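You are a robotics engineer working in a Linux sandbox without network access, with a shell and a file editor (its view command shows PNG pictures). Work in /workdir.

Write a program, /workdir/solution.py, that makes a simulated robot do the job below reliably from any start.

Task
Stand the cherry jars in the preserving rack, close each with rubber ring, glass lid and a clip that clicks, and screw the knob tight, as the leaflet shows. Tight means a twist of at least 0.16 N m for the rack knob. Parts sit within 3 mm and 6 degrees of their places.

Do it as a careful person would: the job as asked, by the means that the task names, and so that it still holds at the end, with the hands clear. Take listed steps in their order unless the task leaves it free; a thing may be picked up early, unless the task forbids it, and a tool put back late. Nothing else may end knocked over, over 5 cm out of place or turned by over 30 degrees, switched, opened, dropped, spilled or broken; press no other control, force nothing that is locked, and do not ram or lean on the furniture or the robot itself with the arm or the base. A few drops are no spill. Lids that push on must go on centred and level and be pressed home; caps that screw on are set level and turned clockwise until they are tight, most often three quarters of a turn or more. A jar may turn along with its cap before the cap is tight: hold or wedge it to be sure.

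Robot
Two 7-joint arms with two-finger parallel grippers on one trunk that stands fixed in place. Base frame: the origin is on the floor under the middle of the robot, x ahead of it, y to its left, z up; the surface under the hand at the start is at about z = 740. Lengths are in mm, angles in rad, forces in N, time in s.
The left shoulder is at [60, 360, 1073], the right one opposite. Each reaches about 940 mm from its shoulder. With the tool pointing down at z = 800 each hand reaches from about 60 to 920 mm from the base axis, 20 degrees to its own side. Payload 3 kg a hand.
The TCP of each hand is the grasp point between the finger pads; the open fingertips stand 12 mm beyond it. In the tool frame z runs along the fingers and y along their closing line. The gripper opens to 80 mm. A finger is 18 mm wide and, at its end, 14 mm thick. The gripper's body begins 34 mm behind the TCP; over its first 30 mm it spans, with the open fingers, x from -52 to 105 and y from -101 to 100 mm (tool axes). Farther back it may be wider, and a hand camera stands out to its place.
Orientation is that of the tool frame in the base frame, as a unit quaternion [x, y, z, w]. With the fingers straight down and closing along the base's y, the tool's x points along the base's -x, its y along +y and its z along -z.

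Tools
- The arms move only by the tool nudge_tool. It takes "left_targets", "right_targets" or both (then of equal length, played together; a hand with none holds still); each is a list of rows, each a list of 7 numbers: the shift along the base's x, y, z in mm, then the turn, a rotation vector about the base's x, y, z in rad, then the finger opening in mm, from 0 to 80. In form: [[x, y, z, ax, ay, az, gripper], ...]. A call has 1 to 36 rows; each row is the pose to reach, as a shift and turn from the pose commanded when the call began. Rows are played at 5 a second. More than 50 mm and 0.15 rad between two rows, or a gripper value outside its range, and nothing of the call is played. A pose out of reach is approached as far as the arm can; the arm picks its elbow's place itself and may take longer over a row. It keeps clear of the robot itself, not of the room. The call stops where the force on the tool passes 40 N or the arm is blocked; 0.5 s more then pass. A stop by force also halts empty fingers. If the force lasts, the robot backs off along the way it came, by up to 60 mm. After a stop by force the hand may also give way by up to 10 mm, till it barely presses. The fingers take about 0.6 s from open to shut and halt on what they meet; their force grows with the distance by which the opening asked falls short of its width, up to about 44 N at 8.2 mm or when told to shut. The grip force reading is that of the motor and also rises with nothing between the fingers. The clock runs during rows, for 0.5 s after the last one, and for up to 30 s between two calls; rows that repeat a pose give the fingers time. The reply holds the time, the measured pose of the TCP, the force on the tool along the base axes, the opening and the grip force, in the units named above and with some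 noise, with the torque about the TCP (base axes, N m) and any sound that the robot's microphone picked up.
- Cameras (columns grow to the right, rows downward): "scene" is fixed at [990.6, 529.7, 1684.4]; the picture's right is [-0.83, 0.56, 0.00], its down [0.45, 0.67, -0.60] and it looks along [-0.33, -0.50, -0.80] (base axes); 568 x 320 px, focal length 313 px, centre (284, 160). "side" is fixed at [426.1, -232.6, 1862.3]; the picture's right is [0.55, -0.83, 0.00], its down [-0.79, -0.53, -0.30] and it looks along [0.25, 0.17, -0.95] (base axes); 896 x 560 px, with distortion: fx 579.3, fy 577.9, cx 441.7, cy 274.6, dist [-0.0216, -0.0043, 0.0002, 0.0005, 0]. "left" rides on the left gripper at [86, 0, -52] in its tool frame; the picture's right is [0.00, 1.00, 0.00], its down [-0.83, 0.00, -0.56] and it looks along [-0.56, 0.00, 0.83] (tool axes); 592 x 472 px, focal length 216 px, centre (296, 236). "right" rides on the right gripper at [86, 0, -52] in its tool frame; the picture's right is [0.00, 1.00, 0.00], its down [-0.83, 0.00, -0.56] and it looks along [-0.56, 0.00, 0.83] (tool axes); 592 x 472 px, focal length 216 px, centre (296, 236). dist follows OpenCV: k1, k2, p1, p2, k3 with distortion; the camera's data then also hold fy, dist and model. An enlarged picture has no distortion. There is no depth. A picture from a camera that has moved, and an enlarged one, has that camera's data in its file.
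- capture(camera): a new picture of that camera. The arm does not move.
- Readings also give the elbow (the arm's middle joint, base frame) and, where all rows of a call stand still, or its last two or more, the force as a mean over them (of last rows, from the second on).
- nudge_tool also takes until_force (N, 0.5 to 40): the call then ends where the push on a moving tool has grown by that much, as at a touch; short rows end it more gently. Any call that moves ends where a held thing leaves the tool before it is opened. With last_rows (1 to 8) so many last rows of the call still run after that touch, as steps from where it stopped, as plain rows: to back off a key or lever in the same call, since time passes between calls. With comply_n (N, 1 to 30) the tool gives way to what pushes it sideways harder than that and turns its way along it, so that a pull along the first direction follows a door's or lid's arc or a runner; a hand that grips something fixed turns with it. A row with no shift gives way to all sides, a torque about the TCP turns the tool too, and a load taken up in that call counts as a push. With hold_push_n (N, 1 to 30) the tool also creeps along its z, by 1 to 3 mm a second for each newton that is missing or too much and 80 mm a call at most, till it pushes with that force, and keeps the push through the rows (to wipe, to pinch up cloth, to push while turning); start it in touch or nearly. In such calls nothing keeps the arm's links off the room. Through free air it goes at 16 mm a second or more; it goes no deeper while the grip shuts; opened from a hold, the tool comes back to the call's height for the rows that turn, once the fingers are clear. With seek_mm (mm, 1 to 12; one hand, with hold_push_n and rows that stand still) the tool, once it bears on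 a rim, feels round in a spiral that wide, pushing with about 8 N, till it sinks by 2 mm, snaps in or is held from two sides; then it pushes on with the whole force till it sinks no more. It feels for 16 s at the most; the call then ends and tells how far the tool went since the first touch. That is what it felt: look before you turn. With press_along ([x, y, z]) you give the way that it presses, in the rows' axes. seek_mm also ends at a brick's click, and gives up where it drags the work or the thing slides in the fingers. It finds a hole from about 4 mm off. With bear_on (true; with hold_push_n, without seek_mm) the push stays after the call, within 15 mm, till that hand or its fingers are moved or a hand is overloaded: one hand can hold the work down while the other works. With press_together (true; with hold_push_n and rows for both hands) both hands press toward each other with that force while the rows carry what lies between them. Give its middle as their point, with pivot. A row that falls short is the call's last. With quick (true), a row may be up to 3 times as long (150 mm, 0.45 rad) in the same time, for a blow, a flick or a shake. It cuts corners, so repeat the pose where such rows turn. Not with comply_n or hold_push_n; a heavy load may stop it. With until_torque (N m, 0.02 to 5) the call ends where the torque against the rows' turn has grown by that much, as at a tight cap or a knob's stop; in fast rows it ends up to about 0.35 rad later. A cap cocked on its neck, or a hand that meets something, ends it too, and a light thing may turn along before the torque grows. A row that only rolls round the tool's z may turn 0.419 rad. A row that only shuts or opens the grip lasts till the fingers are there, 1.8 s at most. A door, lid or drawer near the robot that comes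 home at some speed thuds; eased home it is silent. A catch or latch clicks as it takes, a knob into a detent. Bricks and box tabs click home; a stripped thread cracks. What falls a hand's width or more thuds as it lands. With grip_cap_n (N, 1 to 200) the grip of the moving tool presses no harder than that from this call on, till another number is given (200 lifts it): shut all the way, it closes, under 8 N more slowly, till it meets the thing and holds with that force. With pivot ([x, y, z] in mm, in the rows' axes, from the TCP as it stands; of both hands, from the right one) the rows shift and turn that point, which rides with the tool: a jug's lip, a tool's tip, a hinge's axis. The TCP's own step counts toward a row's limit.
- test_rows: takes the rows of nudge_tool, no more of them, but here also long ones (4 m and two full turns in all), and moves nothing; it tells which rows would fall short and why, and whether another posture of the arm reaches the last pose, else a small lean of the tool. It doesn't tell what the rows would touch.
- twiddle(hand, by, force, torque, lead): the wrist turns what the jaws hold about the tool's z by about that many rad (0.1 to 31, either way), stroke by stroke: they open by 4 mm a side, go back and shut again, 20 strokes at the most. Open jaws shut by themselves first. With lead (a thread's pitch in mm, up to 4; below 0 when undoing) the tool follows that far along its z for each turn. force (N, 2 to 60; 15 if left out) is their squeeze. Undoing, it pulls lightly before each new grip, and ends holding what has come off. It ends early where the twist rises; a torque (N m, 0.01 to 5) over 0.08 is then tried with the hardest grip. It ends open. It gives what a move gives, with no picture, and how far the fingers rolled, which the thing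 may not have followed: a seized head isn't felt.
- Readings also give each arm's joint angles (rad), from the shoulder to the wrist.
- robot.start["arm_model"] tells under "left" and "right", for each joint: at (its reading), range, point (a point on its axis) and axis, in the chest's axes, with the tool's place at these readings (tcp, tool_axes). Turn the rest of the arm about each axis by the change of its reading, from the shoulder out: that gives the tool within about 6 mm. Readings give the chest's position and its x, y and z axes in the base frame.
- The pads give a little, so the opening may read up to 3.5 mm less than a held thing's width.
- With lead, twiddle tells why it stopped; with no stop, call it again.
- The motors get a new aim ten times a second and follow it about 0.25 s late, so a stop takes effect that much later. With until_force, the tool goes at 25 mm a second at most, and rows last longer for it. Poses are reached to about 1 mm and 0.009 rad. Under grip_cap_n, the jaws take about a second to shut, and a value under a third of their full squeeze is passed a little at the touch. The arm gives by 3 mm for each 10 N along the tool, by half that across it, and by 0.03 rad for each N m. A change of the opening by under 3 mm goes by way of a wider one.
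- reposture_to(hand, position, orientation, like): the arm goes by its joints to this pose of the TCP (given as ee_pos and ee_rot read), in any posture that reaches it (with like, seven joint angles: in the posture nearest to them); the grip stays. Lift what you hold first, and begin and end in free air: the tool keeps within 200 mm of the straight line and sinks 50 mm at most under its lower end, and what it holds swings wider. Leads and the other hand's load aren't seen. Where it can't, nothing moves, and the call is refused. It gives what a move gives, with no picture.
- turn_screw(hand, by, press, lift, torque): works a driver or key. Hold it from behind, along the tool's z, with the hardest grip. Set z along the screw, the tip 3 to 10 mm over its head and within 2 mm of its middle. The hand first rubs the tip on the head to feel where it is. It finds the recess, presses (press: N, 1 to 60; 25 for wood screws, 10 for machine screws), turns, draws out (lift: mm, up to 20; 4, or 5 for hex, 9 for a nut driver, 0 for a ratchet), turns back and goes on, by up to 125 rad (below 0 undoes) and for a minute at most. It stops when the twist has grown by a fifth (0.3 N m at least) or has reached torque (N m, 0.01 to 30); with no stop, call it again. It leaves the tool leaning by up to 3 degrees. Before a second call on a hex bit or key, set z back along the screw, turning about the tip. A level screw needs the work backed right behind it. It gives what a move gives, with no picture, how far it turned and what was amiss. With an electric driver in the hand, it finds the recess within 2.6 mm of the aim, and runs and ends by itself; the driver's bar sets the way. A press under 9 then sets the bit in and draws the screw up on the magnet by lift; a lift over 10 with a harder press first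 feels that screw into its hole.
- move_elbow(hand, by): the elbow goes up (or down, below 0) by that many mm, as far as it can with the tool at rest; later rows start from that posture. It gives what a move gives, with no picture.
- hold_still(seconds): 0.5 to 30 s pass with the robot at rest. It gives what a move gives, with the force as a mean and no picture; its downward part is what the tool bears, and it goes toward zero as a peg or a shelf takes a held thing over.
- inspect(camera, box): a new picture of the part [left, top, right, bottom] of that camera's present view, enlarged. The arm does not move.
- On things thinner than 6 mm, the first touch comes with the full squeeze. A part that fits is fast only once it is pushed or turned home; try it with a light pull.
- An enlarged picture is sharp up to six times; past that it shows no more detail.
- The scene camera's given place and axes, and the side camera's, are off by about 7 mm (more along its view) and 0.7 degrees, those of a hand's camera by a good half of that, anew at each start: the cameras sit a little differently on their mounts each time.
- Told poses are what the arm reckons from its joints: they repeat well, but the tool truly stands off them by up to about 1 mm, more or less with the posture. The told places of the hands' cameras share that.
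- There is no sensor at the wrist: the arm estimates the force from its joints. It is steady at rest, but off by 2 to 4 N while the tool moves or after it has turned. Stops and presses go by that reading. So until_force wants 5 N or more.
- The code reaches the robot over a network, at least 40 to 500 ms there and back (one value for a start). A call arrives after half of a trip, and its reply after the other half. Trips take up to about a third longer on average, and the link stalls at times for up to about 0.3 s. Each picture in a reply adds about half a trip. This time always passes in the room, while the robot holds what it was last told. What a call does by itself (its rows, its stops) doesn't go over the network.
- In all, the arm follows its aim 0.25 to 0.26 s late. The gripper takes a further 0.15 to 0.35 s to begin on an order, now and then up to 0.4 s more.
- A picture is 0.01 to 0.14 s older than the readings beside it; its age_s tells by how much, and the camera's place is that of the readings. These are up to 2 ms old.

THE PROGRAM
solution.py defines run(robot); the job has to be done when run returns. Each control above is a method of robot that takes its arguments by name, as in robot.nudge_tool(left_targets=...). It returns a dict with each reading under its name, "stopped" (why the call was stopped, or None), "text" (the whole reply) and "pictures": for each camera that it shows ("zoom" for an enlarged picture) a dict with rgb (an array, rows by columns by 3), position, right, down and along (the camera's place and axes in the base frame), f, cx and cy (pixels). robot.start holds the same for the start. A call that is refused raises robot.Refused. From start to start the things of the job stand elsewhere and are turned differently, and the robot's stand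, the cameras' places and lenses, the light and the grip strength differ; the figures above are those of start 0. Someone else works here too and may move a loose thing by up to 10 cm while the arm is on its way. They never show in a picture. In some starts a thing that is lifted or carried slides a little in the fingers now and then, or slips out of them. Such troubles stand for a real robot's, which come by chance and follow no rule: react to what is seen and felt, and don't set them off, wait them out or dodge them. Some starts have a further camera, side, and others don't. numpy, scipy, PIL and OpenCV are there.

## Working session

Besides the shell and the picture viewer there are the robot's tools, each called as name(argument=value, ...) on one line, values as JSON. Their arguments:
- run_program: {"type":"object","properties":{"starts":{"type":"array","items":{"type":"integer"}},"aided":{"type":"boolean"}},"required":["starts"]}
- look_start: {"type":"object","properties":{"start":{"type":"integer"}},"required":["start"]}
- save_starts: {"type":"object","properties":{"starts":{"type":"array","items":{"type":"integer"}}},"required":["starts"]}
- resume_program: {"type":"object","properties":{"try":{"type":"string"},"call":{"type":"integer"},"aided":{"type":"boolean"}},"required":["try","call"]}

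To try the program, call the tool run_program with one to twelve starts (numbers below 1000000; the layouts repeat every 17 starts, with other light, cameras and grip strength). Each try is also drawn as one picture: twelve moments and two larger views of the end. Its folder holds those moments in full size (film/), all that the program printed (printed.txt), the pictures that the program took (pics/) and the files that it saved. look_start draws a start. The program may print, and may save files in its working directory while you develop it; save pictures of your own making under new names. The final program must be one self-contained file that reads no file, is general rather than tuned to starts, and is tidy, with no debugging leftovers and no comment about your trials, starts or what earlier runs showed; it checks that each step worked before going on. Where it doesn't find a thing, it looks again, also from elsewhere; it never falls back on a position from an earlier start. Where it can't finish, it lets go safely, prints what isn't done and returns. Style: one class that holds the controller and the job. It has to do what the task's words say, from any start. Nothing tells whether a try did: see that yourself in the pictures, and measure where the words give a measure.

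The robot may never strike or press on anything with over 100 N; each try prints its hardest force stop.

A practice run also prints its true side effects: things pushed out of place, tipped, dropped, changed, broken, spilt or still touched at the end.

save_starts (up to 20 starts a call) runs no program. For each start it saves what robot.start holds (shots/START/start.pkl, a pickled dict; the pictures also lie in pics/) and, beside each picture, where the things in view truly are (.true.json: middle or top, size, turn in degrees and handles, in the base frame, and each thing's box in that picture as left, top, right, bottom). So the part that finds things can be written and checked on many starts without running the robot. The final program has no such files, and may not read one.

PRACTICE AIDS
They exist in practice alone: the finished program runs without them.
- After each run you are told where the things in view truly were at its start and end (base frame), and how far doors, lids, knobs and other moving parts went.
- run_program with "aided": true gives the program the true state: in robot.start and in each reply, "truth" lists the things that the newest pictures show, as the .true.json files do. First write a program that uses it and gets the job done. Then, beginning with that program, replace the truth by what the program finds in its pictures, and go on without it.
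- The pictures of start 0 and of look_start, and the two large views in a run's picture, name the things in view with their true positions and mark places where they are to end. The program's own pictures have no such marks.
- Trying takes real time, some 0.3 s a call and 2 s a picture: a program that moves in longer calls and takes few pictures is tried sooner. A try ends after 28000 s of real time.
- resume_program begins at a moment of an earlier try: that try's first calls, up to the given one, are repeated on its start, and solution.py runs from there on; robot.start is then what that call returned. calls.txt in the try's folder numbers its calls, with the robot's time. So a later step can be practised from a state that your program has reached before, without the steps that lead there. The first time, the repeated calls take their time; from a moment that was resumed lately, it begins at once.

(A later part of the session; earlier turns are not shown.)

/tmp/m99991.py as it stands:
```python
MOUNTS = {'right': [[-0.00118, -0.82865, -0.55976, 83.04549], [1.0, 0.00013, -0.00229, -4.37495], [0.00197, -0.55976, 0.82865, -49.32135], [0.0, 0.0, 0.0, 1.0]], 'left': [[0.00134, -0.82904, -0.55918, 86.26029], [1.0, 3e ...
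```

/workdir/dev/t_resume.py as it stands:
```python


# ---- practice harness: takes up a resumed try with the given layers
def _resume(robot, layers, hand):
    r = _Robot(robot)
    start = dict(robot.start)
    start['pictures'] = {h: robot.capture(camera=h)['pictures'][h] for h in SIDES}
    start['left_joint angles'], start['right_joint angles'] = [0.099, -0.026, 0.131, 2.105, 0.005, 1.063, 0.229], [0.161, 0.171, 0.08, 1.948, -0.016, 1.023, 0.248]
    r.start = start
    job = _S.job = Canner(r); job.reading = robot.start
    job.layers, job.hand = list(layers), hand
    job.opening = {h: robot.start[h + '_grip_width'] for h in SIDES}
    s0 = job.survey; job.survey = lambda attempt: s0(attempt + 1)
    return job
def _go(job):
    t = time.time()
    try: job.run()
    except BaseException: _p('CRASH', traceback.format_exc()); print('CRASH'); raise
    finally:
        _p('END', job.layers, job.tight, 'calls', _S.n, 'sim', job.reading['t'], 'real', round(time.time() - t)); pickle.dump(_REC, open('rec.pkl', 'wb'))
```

View /tmp/e1.png

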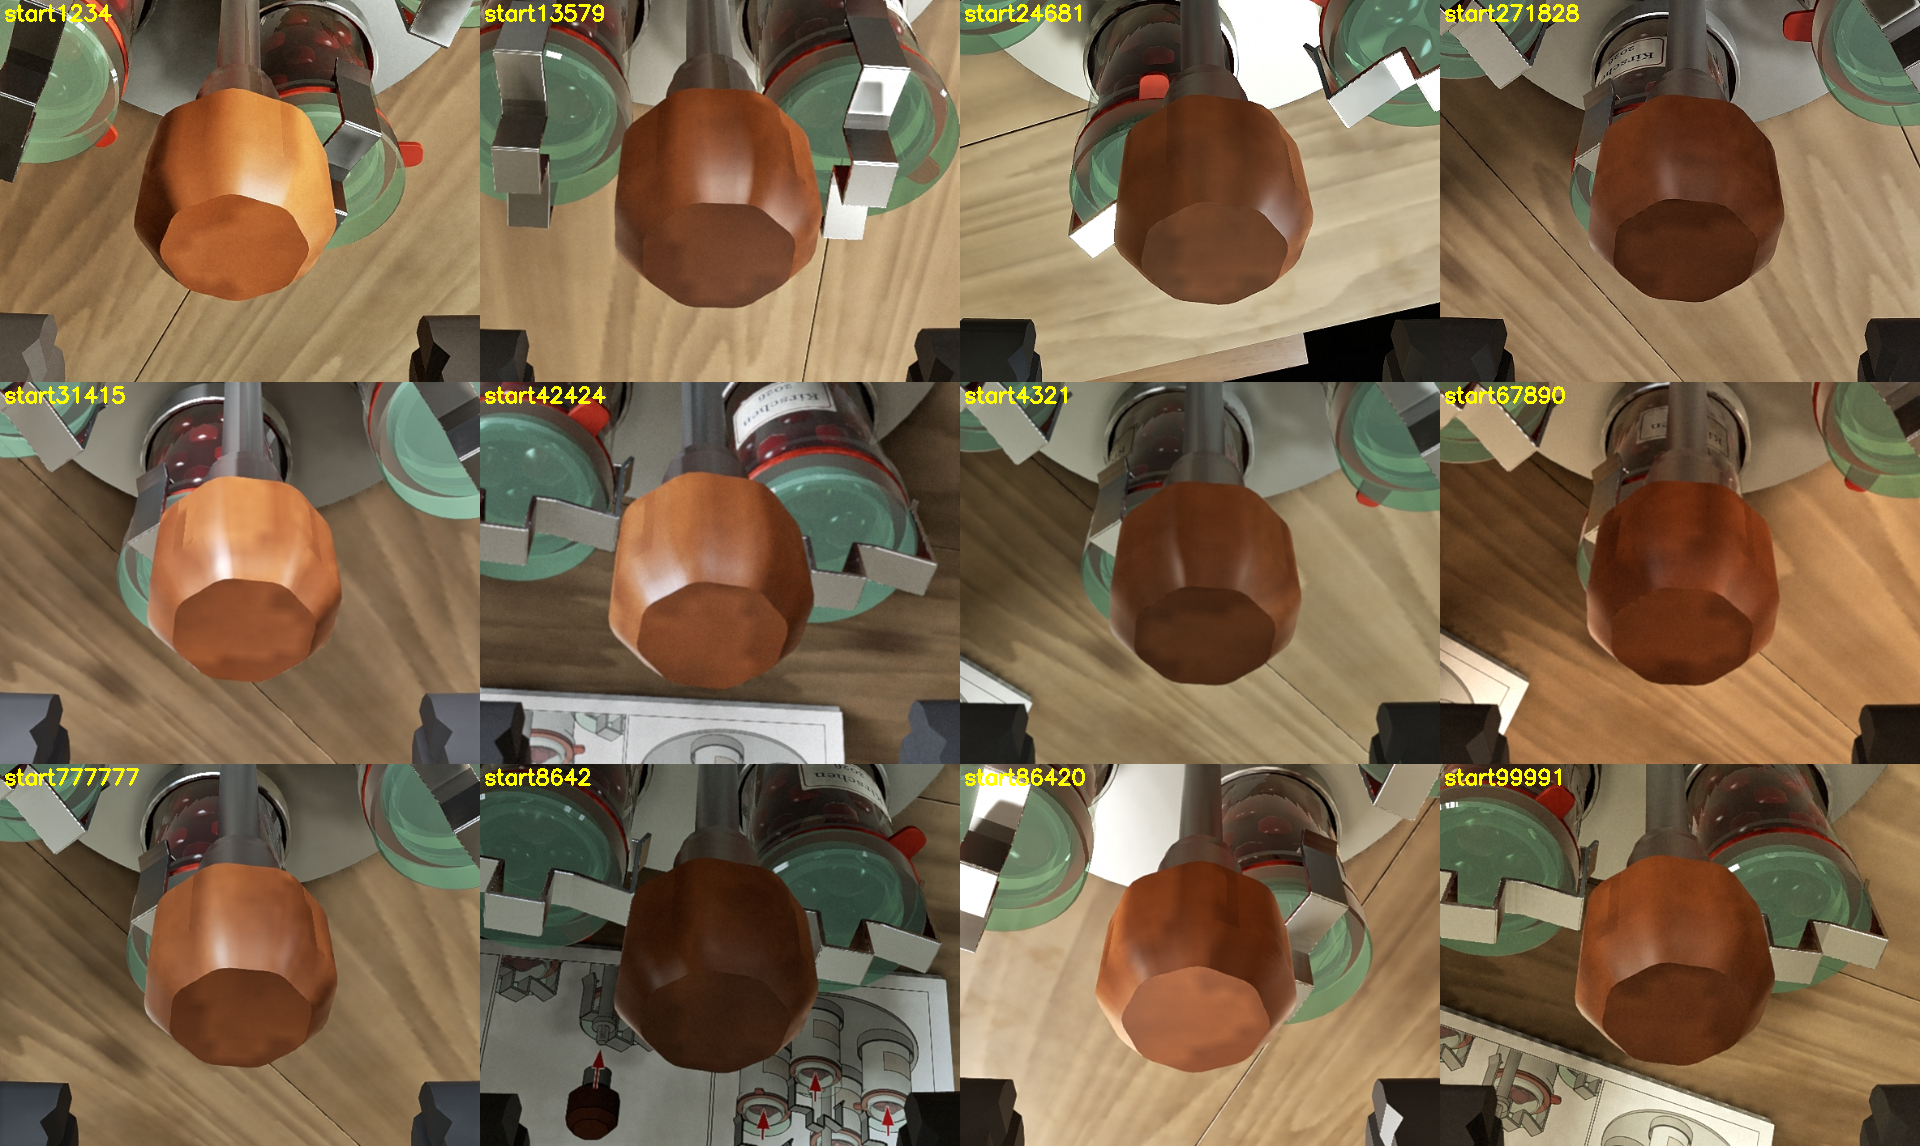

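View /tmp/e2.png

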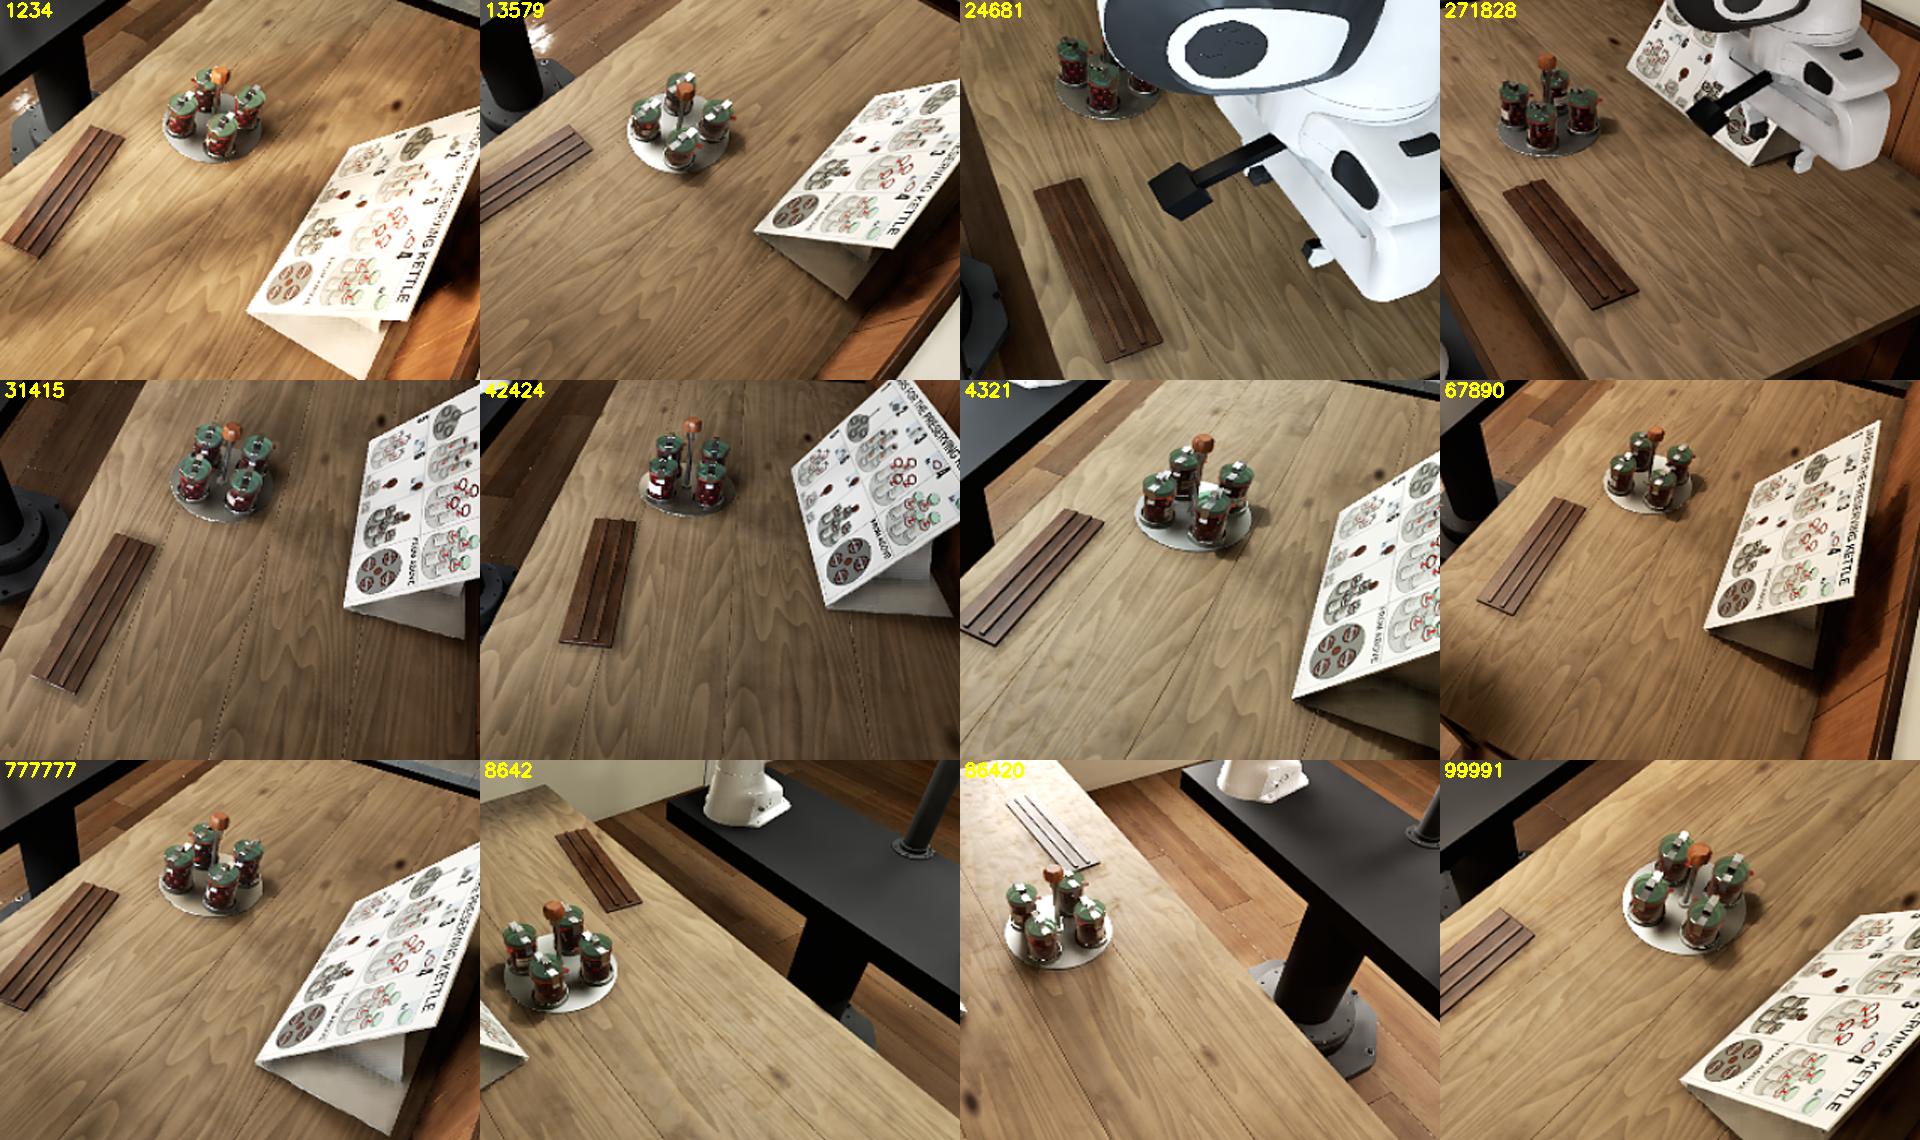

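View /tmp/m.png

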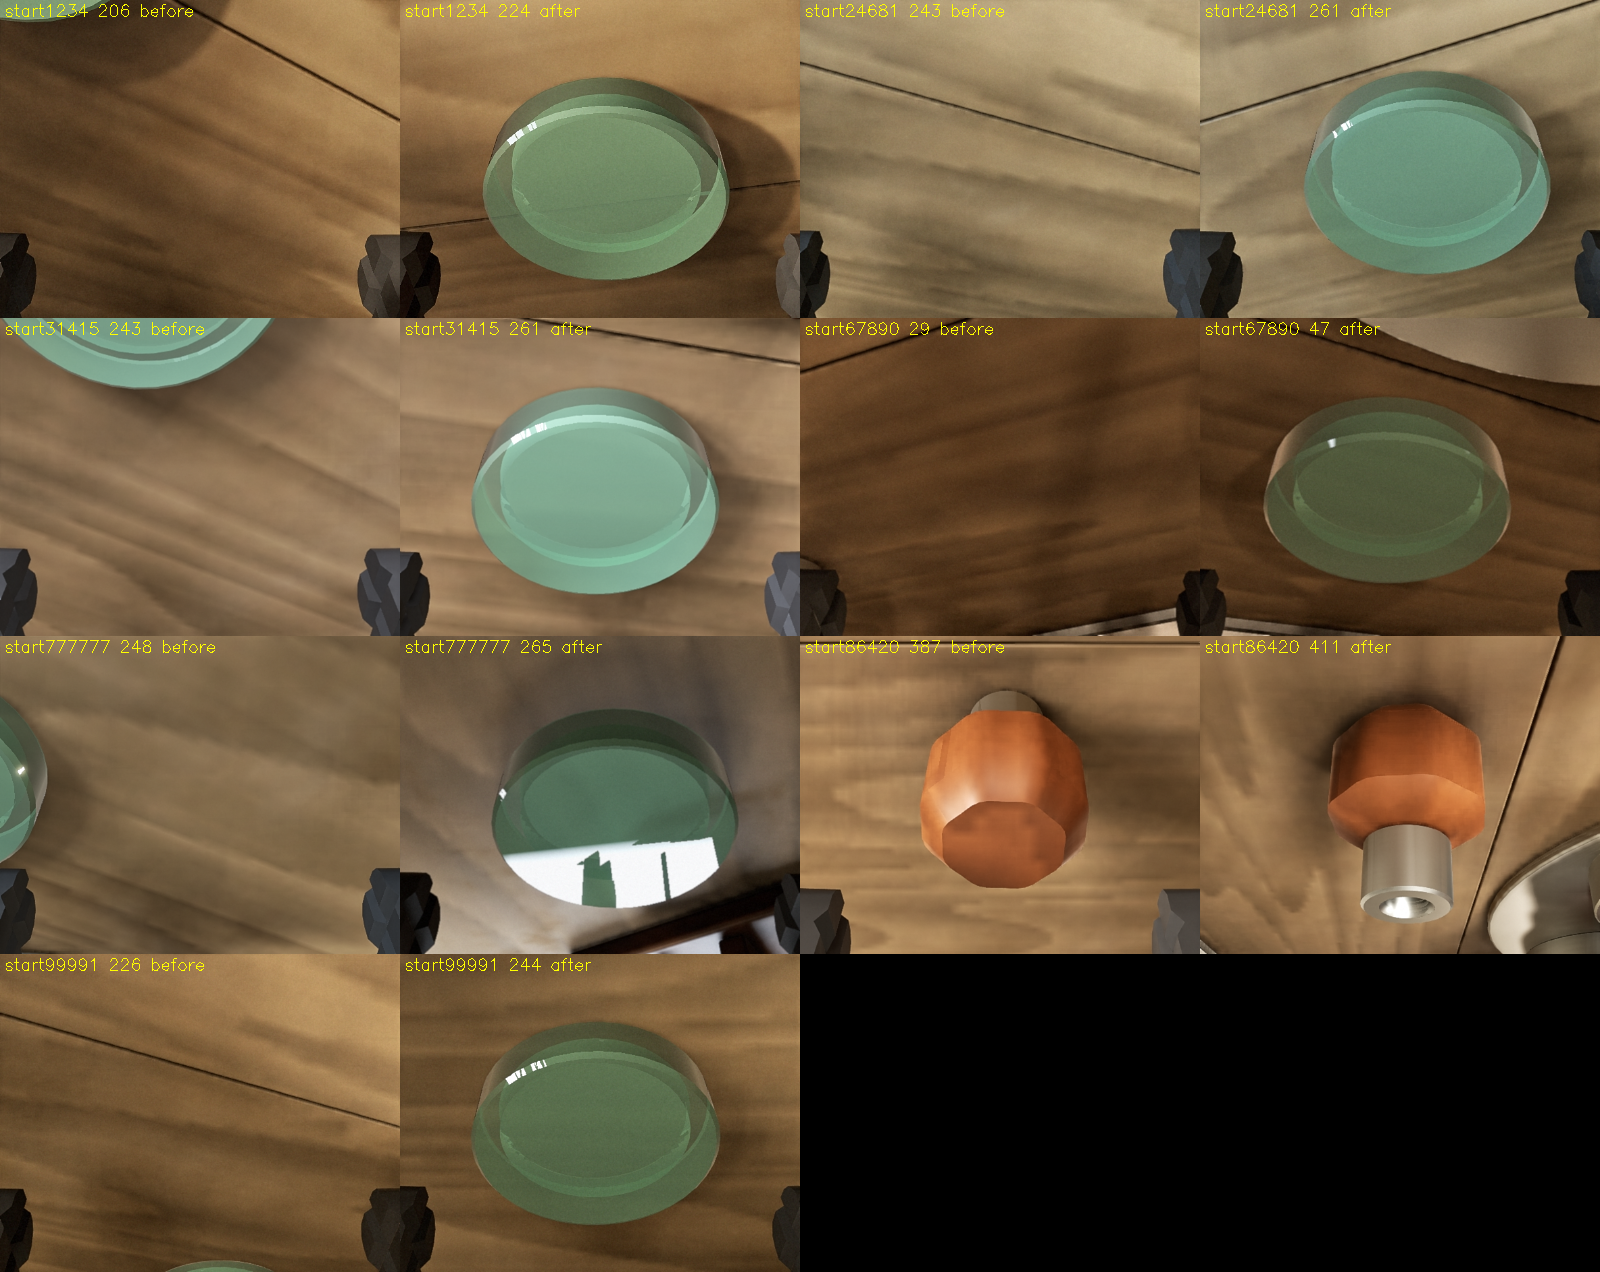

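```bash
cd /workdir/dev; (cat core_v10.py hooks.py t_resume.py /tmp/m99991.py; cat <<'E'
def run(robot):
    job = _resume(robot, [0, 0, 0, 0], 'left'); job.mount = {h: np.array(m) for h, m in MOUNTS.items()}
    t0, adv = time.time(), job.advance
    def advance(kind):
        adv(kind)
        if (not job.loose['lying clip'] and len(job.loose['clip']) == 4) or time.time() - t0 > 1000: job.tight = True
    job.advance = advance
    _go(job)
E
) > ../solution.py
```

```text
(no output)
```

resume_program(try="035_start99991", call=37)

```text
start 99991: the program ran to its end; ended at 425 s after 112 calls; force stops 0; side effects: none; picture: runs/038_start99991/film.png
truly, at the start (base frame, mm): preserving rack middle [534.0, 23.0, 813.0], turned 15.0 degrees; small cherry jar middle [349.0, 170.0, 780.0], turned -74.0 degrees; rubber jar ring middle [371.0, -232.0, 757.0], turned -9.0 degrees; glass jar lid middle [650.0, -162.0, 746.0], turned -55.0 degrees; small cherry jar middle [650.0, 208.0, 780.0], turned -101.0 degrees; rubber jar ring middle [372.0, -305.0, 757.0], turned 11.0 degrees; glass jar lid middle [495.0, -194.0, 746.0], turned 87.0 degrees; small cherry jar middle [340.0, 76.0, 780.0], turned 68.0 degrees; rubber jar ring middle [374.0, -380.0, 757.0], turned 6.0 degrees; glass jar lid middle [607.0, -282.0, 746.0], turned 180.0 degrees; small cherry jar middle [471.0, 340.0, 780.0], turned -164.0 degrees; rubber jar ring middle [375.0, -457.0, 757.0], turned -14.0 degrees; glass jar lid middle [473.0, -388.0, 746.0], turned -113.0 degrees; spring clip middle [446.0, 182.0, 761.0], turned -159.0 degrees; spring clip middle [472.0, 252.0, 761.0], turned -54.0 degrees; spring clip middle [339.0, 474.0, 761.0], turned 120.0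 degrees
truly, at the end (base frame, mm): preserving rack middle [534.0, 23.0, 813.0], turned 15.0 degrees; small cherry jar middle [349.0, 170.0, 780.0], turned -74.0 degrees; rubber jar ring middle [371.0, -232.0, 757.0], turned -9.0 degrees; glass jar lid middle [650.0, -162.0, 746.0], turned -55.0 degrees; small cherry jar middle [566.0, 79.0, 784.0], turned -172.0 degrees; rubber jar ring middle [372.0, -305.0, 757.0], turned 11.0 degrees; glass jar lid middle [495.0, -194.0, 746.0], turned 87.0 degrees; small cherry jar middle [340.0, 76.0, 780.0], turned 68.0 degrees; rubber jar ring middle [374.0, -380.0, 757.0], turned 6.0 degrees; glass jar lid middle [607.0, -282.0, 746.0], turned 180.0 degrees; small cherry jar middle [590.0, -10.0, 784.0], turned 121.0 degrees; rubber jar ring middle [375.0, -457.0, 757.0], turned -14.0 degrees; glass jar lid middle [473.0, -388.0, 746.0], turned -113.0 degrees; spring clip middle [578.0, 214.0, 761.0], turned 120.0 degrees; spring clip middle [455.0, 292.0, 761.0], turned 100.0 degrees; spring clip middle [339.0, 474.0, 761.0], turned 120.0 degrees
```

```bash
cd /workdir; cp dev/core_v10.py solution.py; cmp solution.py runs/037_start1234/solution.py && echo restored; grep -v '^    [0-9]\|^  fit' runs/038_start99991/log.txt | cut -c1-200; grep recognise runs/038_start99991/log.txt
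```

```text
restored
free_hand
free_hand
survey 1
  table [632.9   0.2 740. ] y-0.0 t0.0 leaflet [732. -12. 740.] y-4.0 t0.0 rack [530.   23.1 740. ] y15.1 t0.0
   jar [336.6  75.4 740. ] y0.0 t0.0 [647.  208.7 740. ] y-0.0 t0.0 [346.  170.8 740. ] y-0.0 t0.0 [470.1 339.5 740. ] y0.0 t0.0
   ring [ 364.6 -304.9  756. ] y11.0 t0.0 [ 366.5 -379.9  756. ] y7.0 t0.0 [ 362.4 -229.8  756. ] y-9.0 t0.0 [ 368.3 -454.7  756. ] y-13.0 t0.0
   lid [ 646.4 -159.4  740. ] y-0.0 t0.0 [ 490.2 -192.7  740. ] y0.0 t0.0 [ 470.5 -386.5  740. ] y0.0 t0.0 [ 604.1 -280.   740. ] y0.0 t0.0
   clip [338.6 471.6 740. ] y121.3 t0.0 [446.3 503.9 740. ] y94.1 t0.0
   knob [ 483.  -259.2  740. ] y0.0 t0.0
   lying clip [486.5 265.6 740. ] y39.5 t0.0 [528.7 201.1 740. ] y76.1 t0.0
stand_up lying clip [486.5 265.6 740. ] y39.5 t0.0
relocate lying clip
stand_up lying clip [528.7 201.1 740. ] y76.1 t0.0
relocate lying clip
pick left jar [470.1 339.5 740. ] y0.0 t0.0 [470.1 339.5 794.5] y-0.0 t0.0
take jar [470.1 338.6 740. ] y0.0 t0.0 [470.1 338.6 794.5] y-0.0 t0.0
put_on jar 3
find_seat jar 3
measure_load
find_seat jar 3
find_fitted jar 3
stand_up lying clip [486.5 265.6 740. ] y39.5 t0.0
pick left lying clip [486.5 265.6 740. ] y39.5 t0.0 [506.8 282.3 755.3] y-140.5 t22.3
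take lying clip [488.9 267.3 740. ] y38.1 t0.0 [509.5 283.5 755.3] y-141.9 t22.3
set_down [463.  292.9 787.4] y10.2 t67.6
measure_load
stand_up lying clip [528.7 201.1 740. ] y76.1 t0.0
relocate lying clip
pick left jar [647.  208.7 740. ] y-0.0 t0.0 [647.  208.7 794.5] y-10.0 t0.0
take jar [648.8 207.  739.9] y-0.0 t0.0 [648.8 207.  794.4] y-10.0 t0.0
put_on jar 0
find_seat jar 0
measure_load
find_seat jar 0
find_fitted jar 0
stand_up lying clip [528.7 201.1 740. ] y76.1 t0.0
relocate lying clip
pick right lying clip [528.7 201.1 740. ] y76.1 t0.0 [534.2 223.7 754.3] y76.1 t6.9
take lying clip [531.  197.4 740. ] y77.3 t0.0 [536.1 220.2 754.3] y77.3 t6.9
set_down [585.8 231.7 754.6] y60.0 t7.0
measure_load
stand_up lying clip [574.1 211.4 740. ] y59.7 t0.0
pick left lying clip [574.1 211.4 740. ] y59.7 t0.0 [587.4 234.1 755.3] y-120.3 t22.3
take lying clip [576.6 212.9 740. ] y59.1 t0.0 [590.1 235.5 755.3] y-120.9 t22.3
set_down [581.8 215.8 787.2] y29.9 t67.9
measure_load
free_hand
END [1, 0, 0, 1] True calls 110 sim 424.4 real 451
  fit pick recognise lying clip q0.54 [488.9 267.3 740. ] y38.1 t0.0
  fit pick recognise lying clip q0.49 [531.  197.4 740. ] y77.3 t0.0
  fit pick recognise lying clip q0.47 [576.6 212.9 740. ] y59.1 t0.0
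```

```bash
cd /workdir; cmp solution.py runs/037_start777777/solution.py && echo "identical to the tested file"; python3 - <<'E'
import ast,re
s=open('solution.py').read(); t=ast.parse(s)
names=[n.name for n in ast.walk(t) if isinstance(n,ast.FunctionDef)]+[x.id for n in t.body if isinstance(n,ast.Assign) for x in n.targets if isinstance(x,ast.Name)]
print('unused:',[n for n in names if len(re.findall(r'\b'+n+r'\b',s))<2 and n!='__init__'])
print('classes:',[n.name for n in t.body if isinstance(n,ast.ClassDef)], 'lines', s.count('\n'))
E
grep -n "print(\|open(\|truth\|pickle\|imwrite\|start [0-9]\|TODO" solution.py
```

```text
identical to the tested file
unused: []
classes: ['Canner'] lines 1293
1283:            print('Not done:', left, *troubles[-1:], sep='\n')
```

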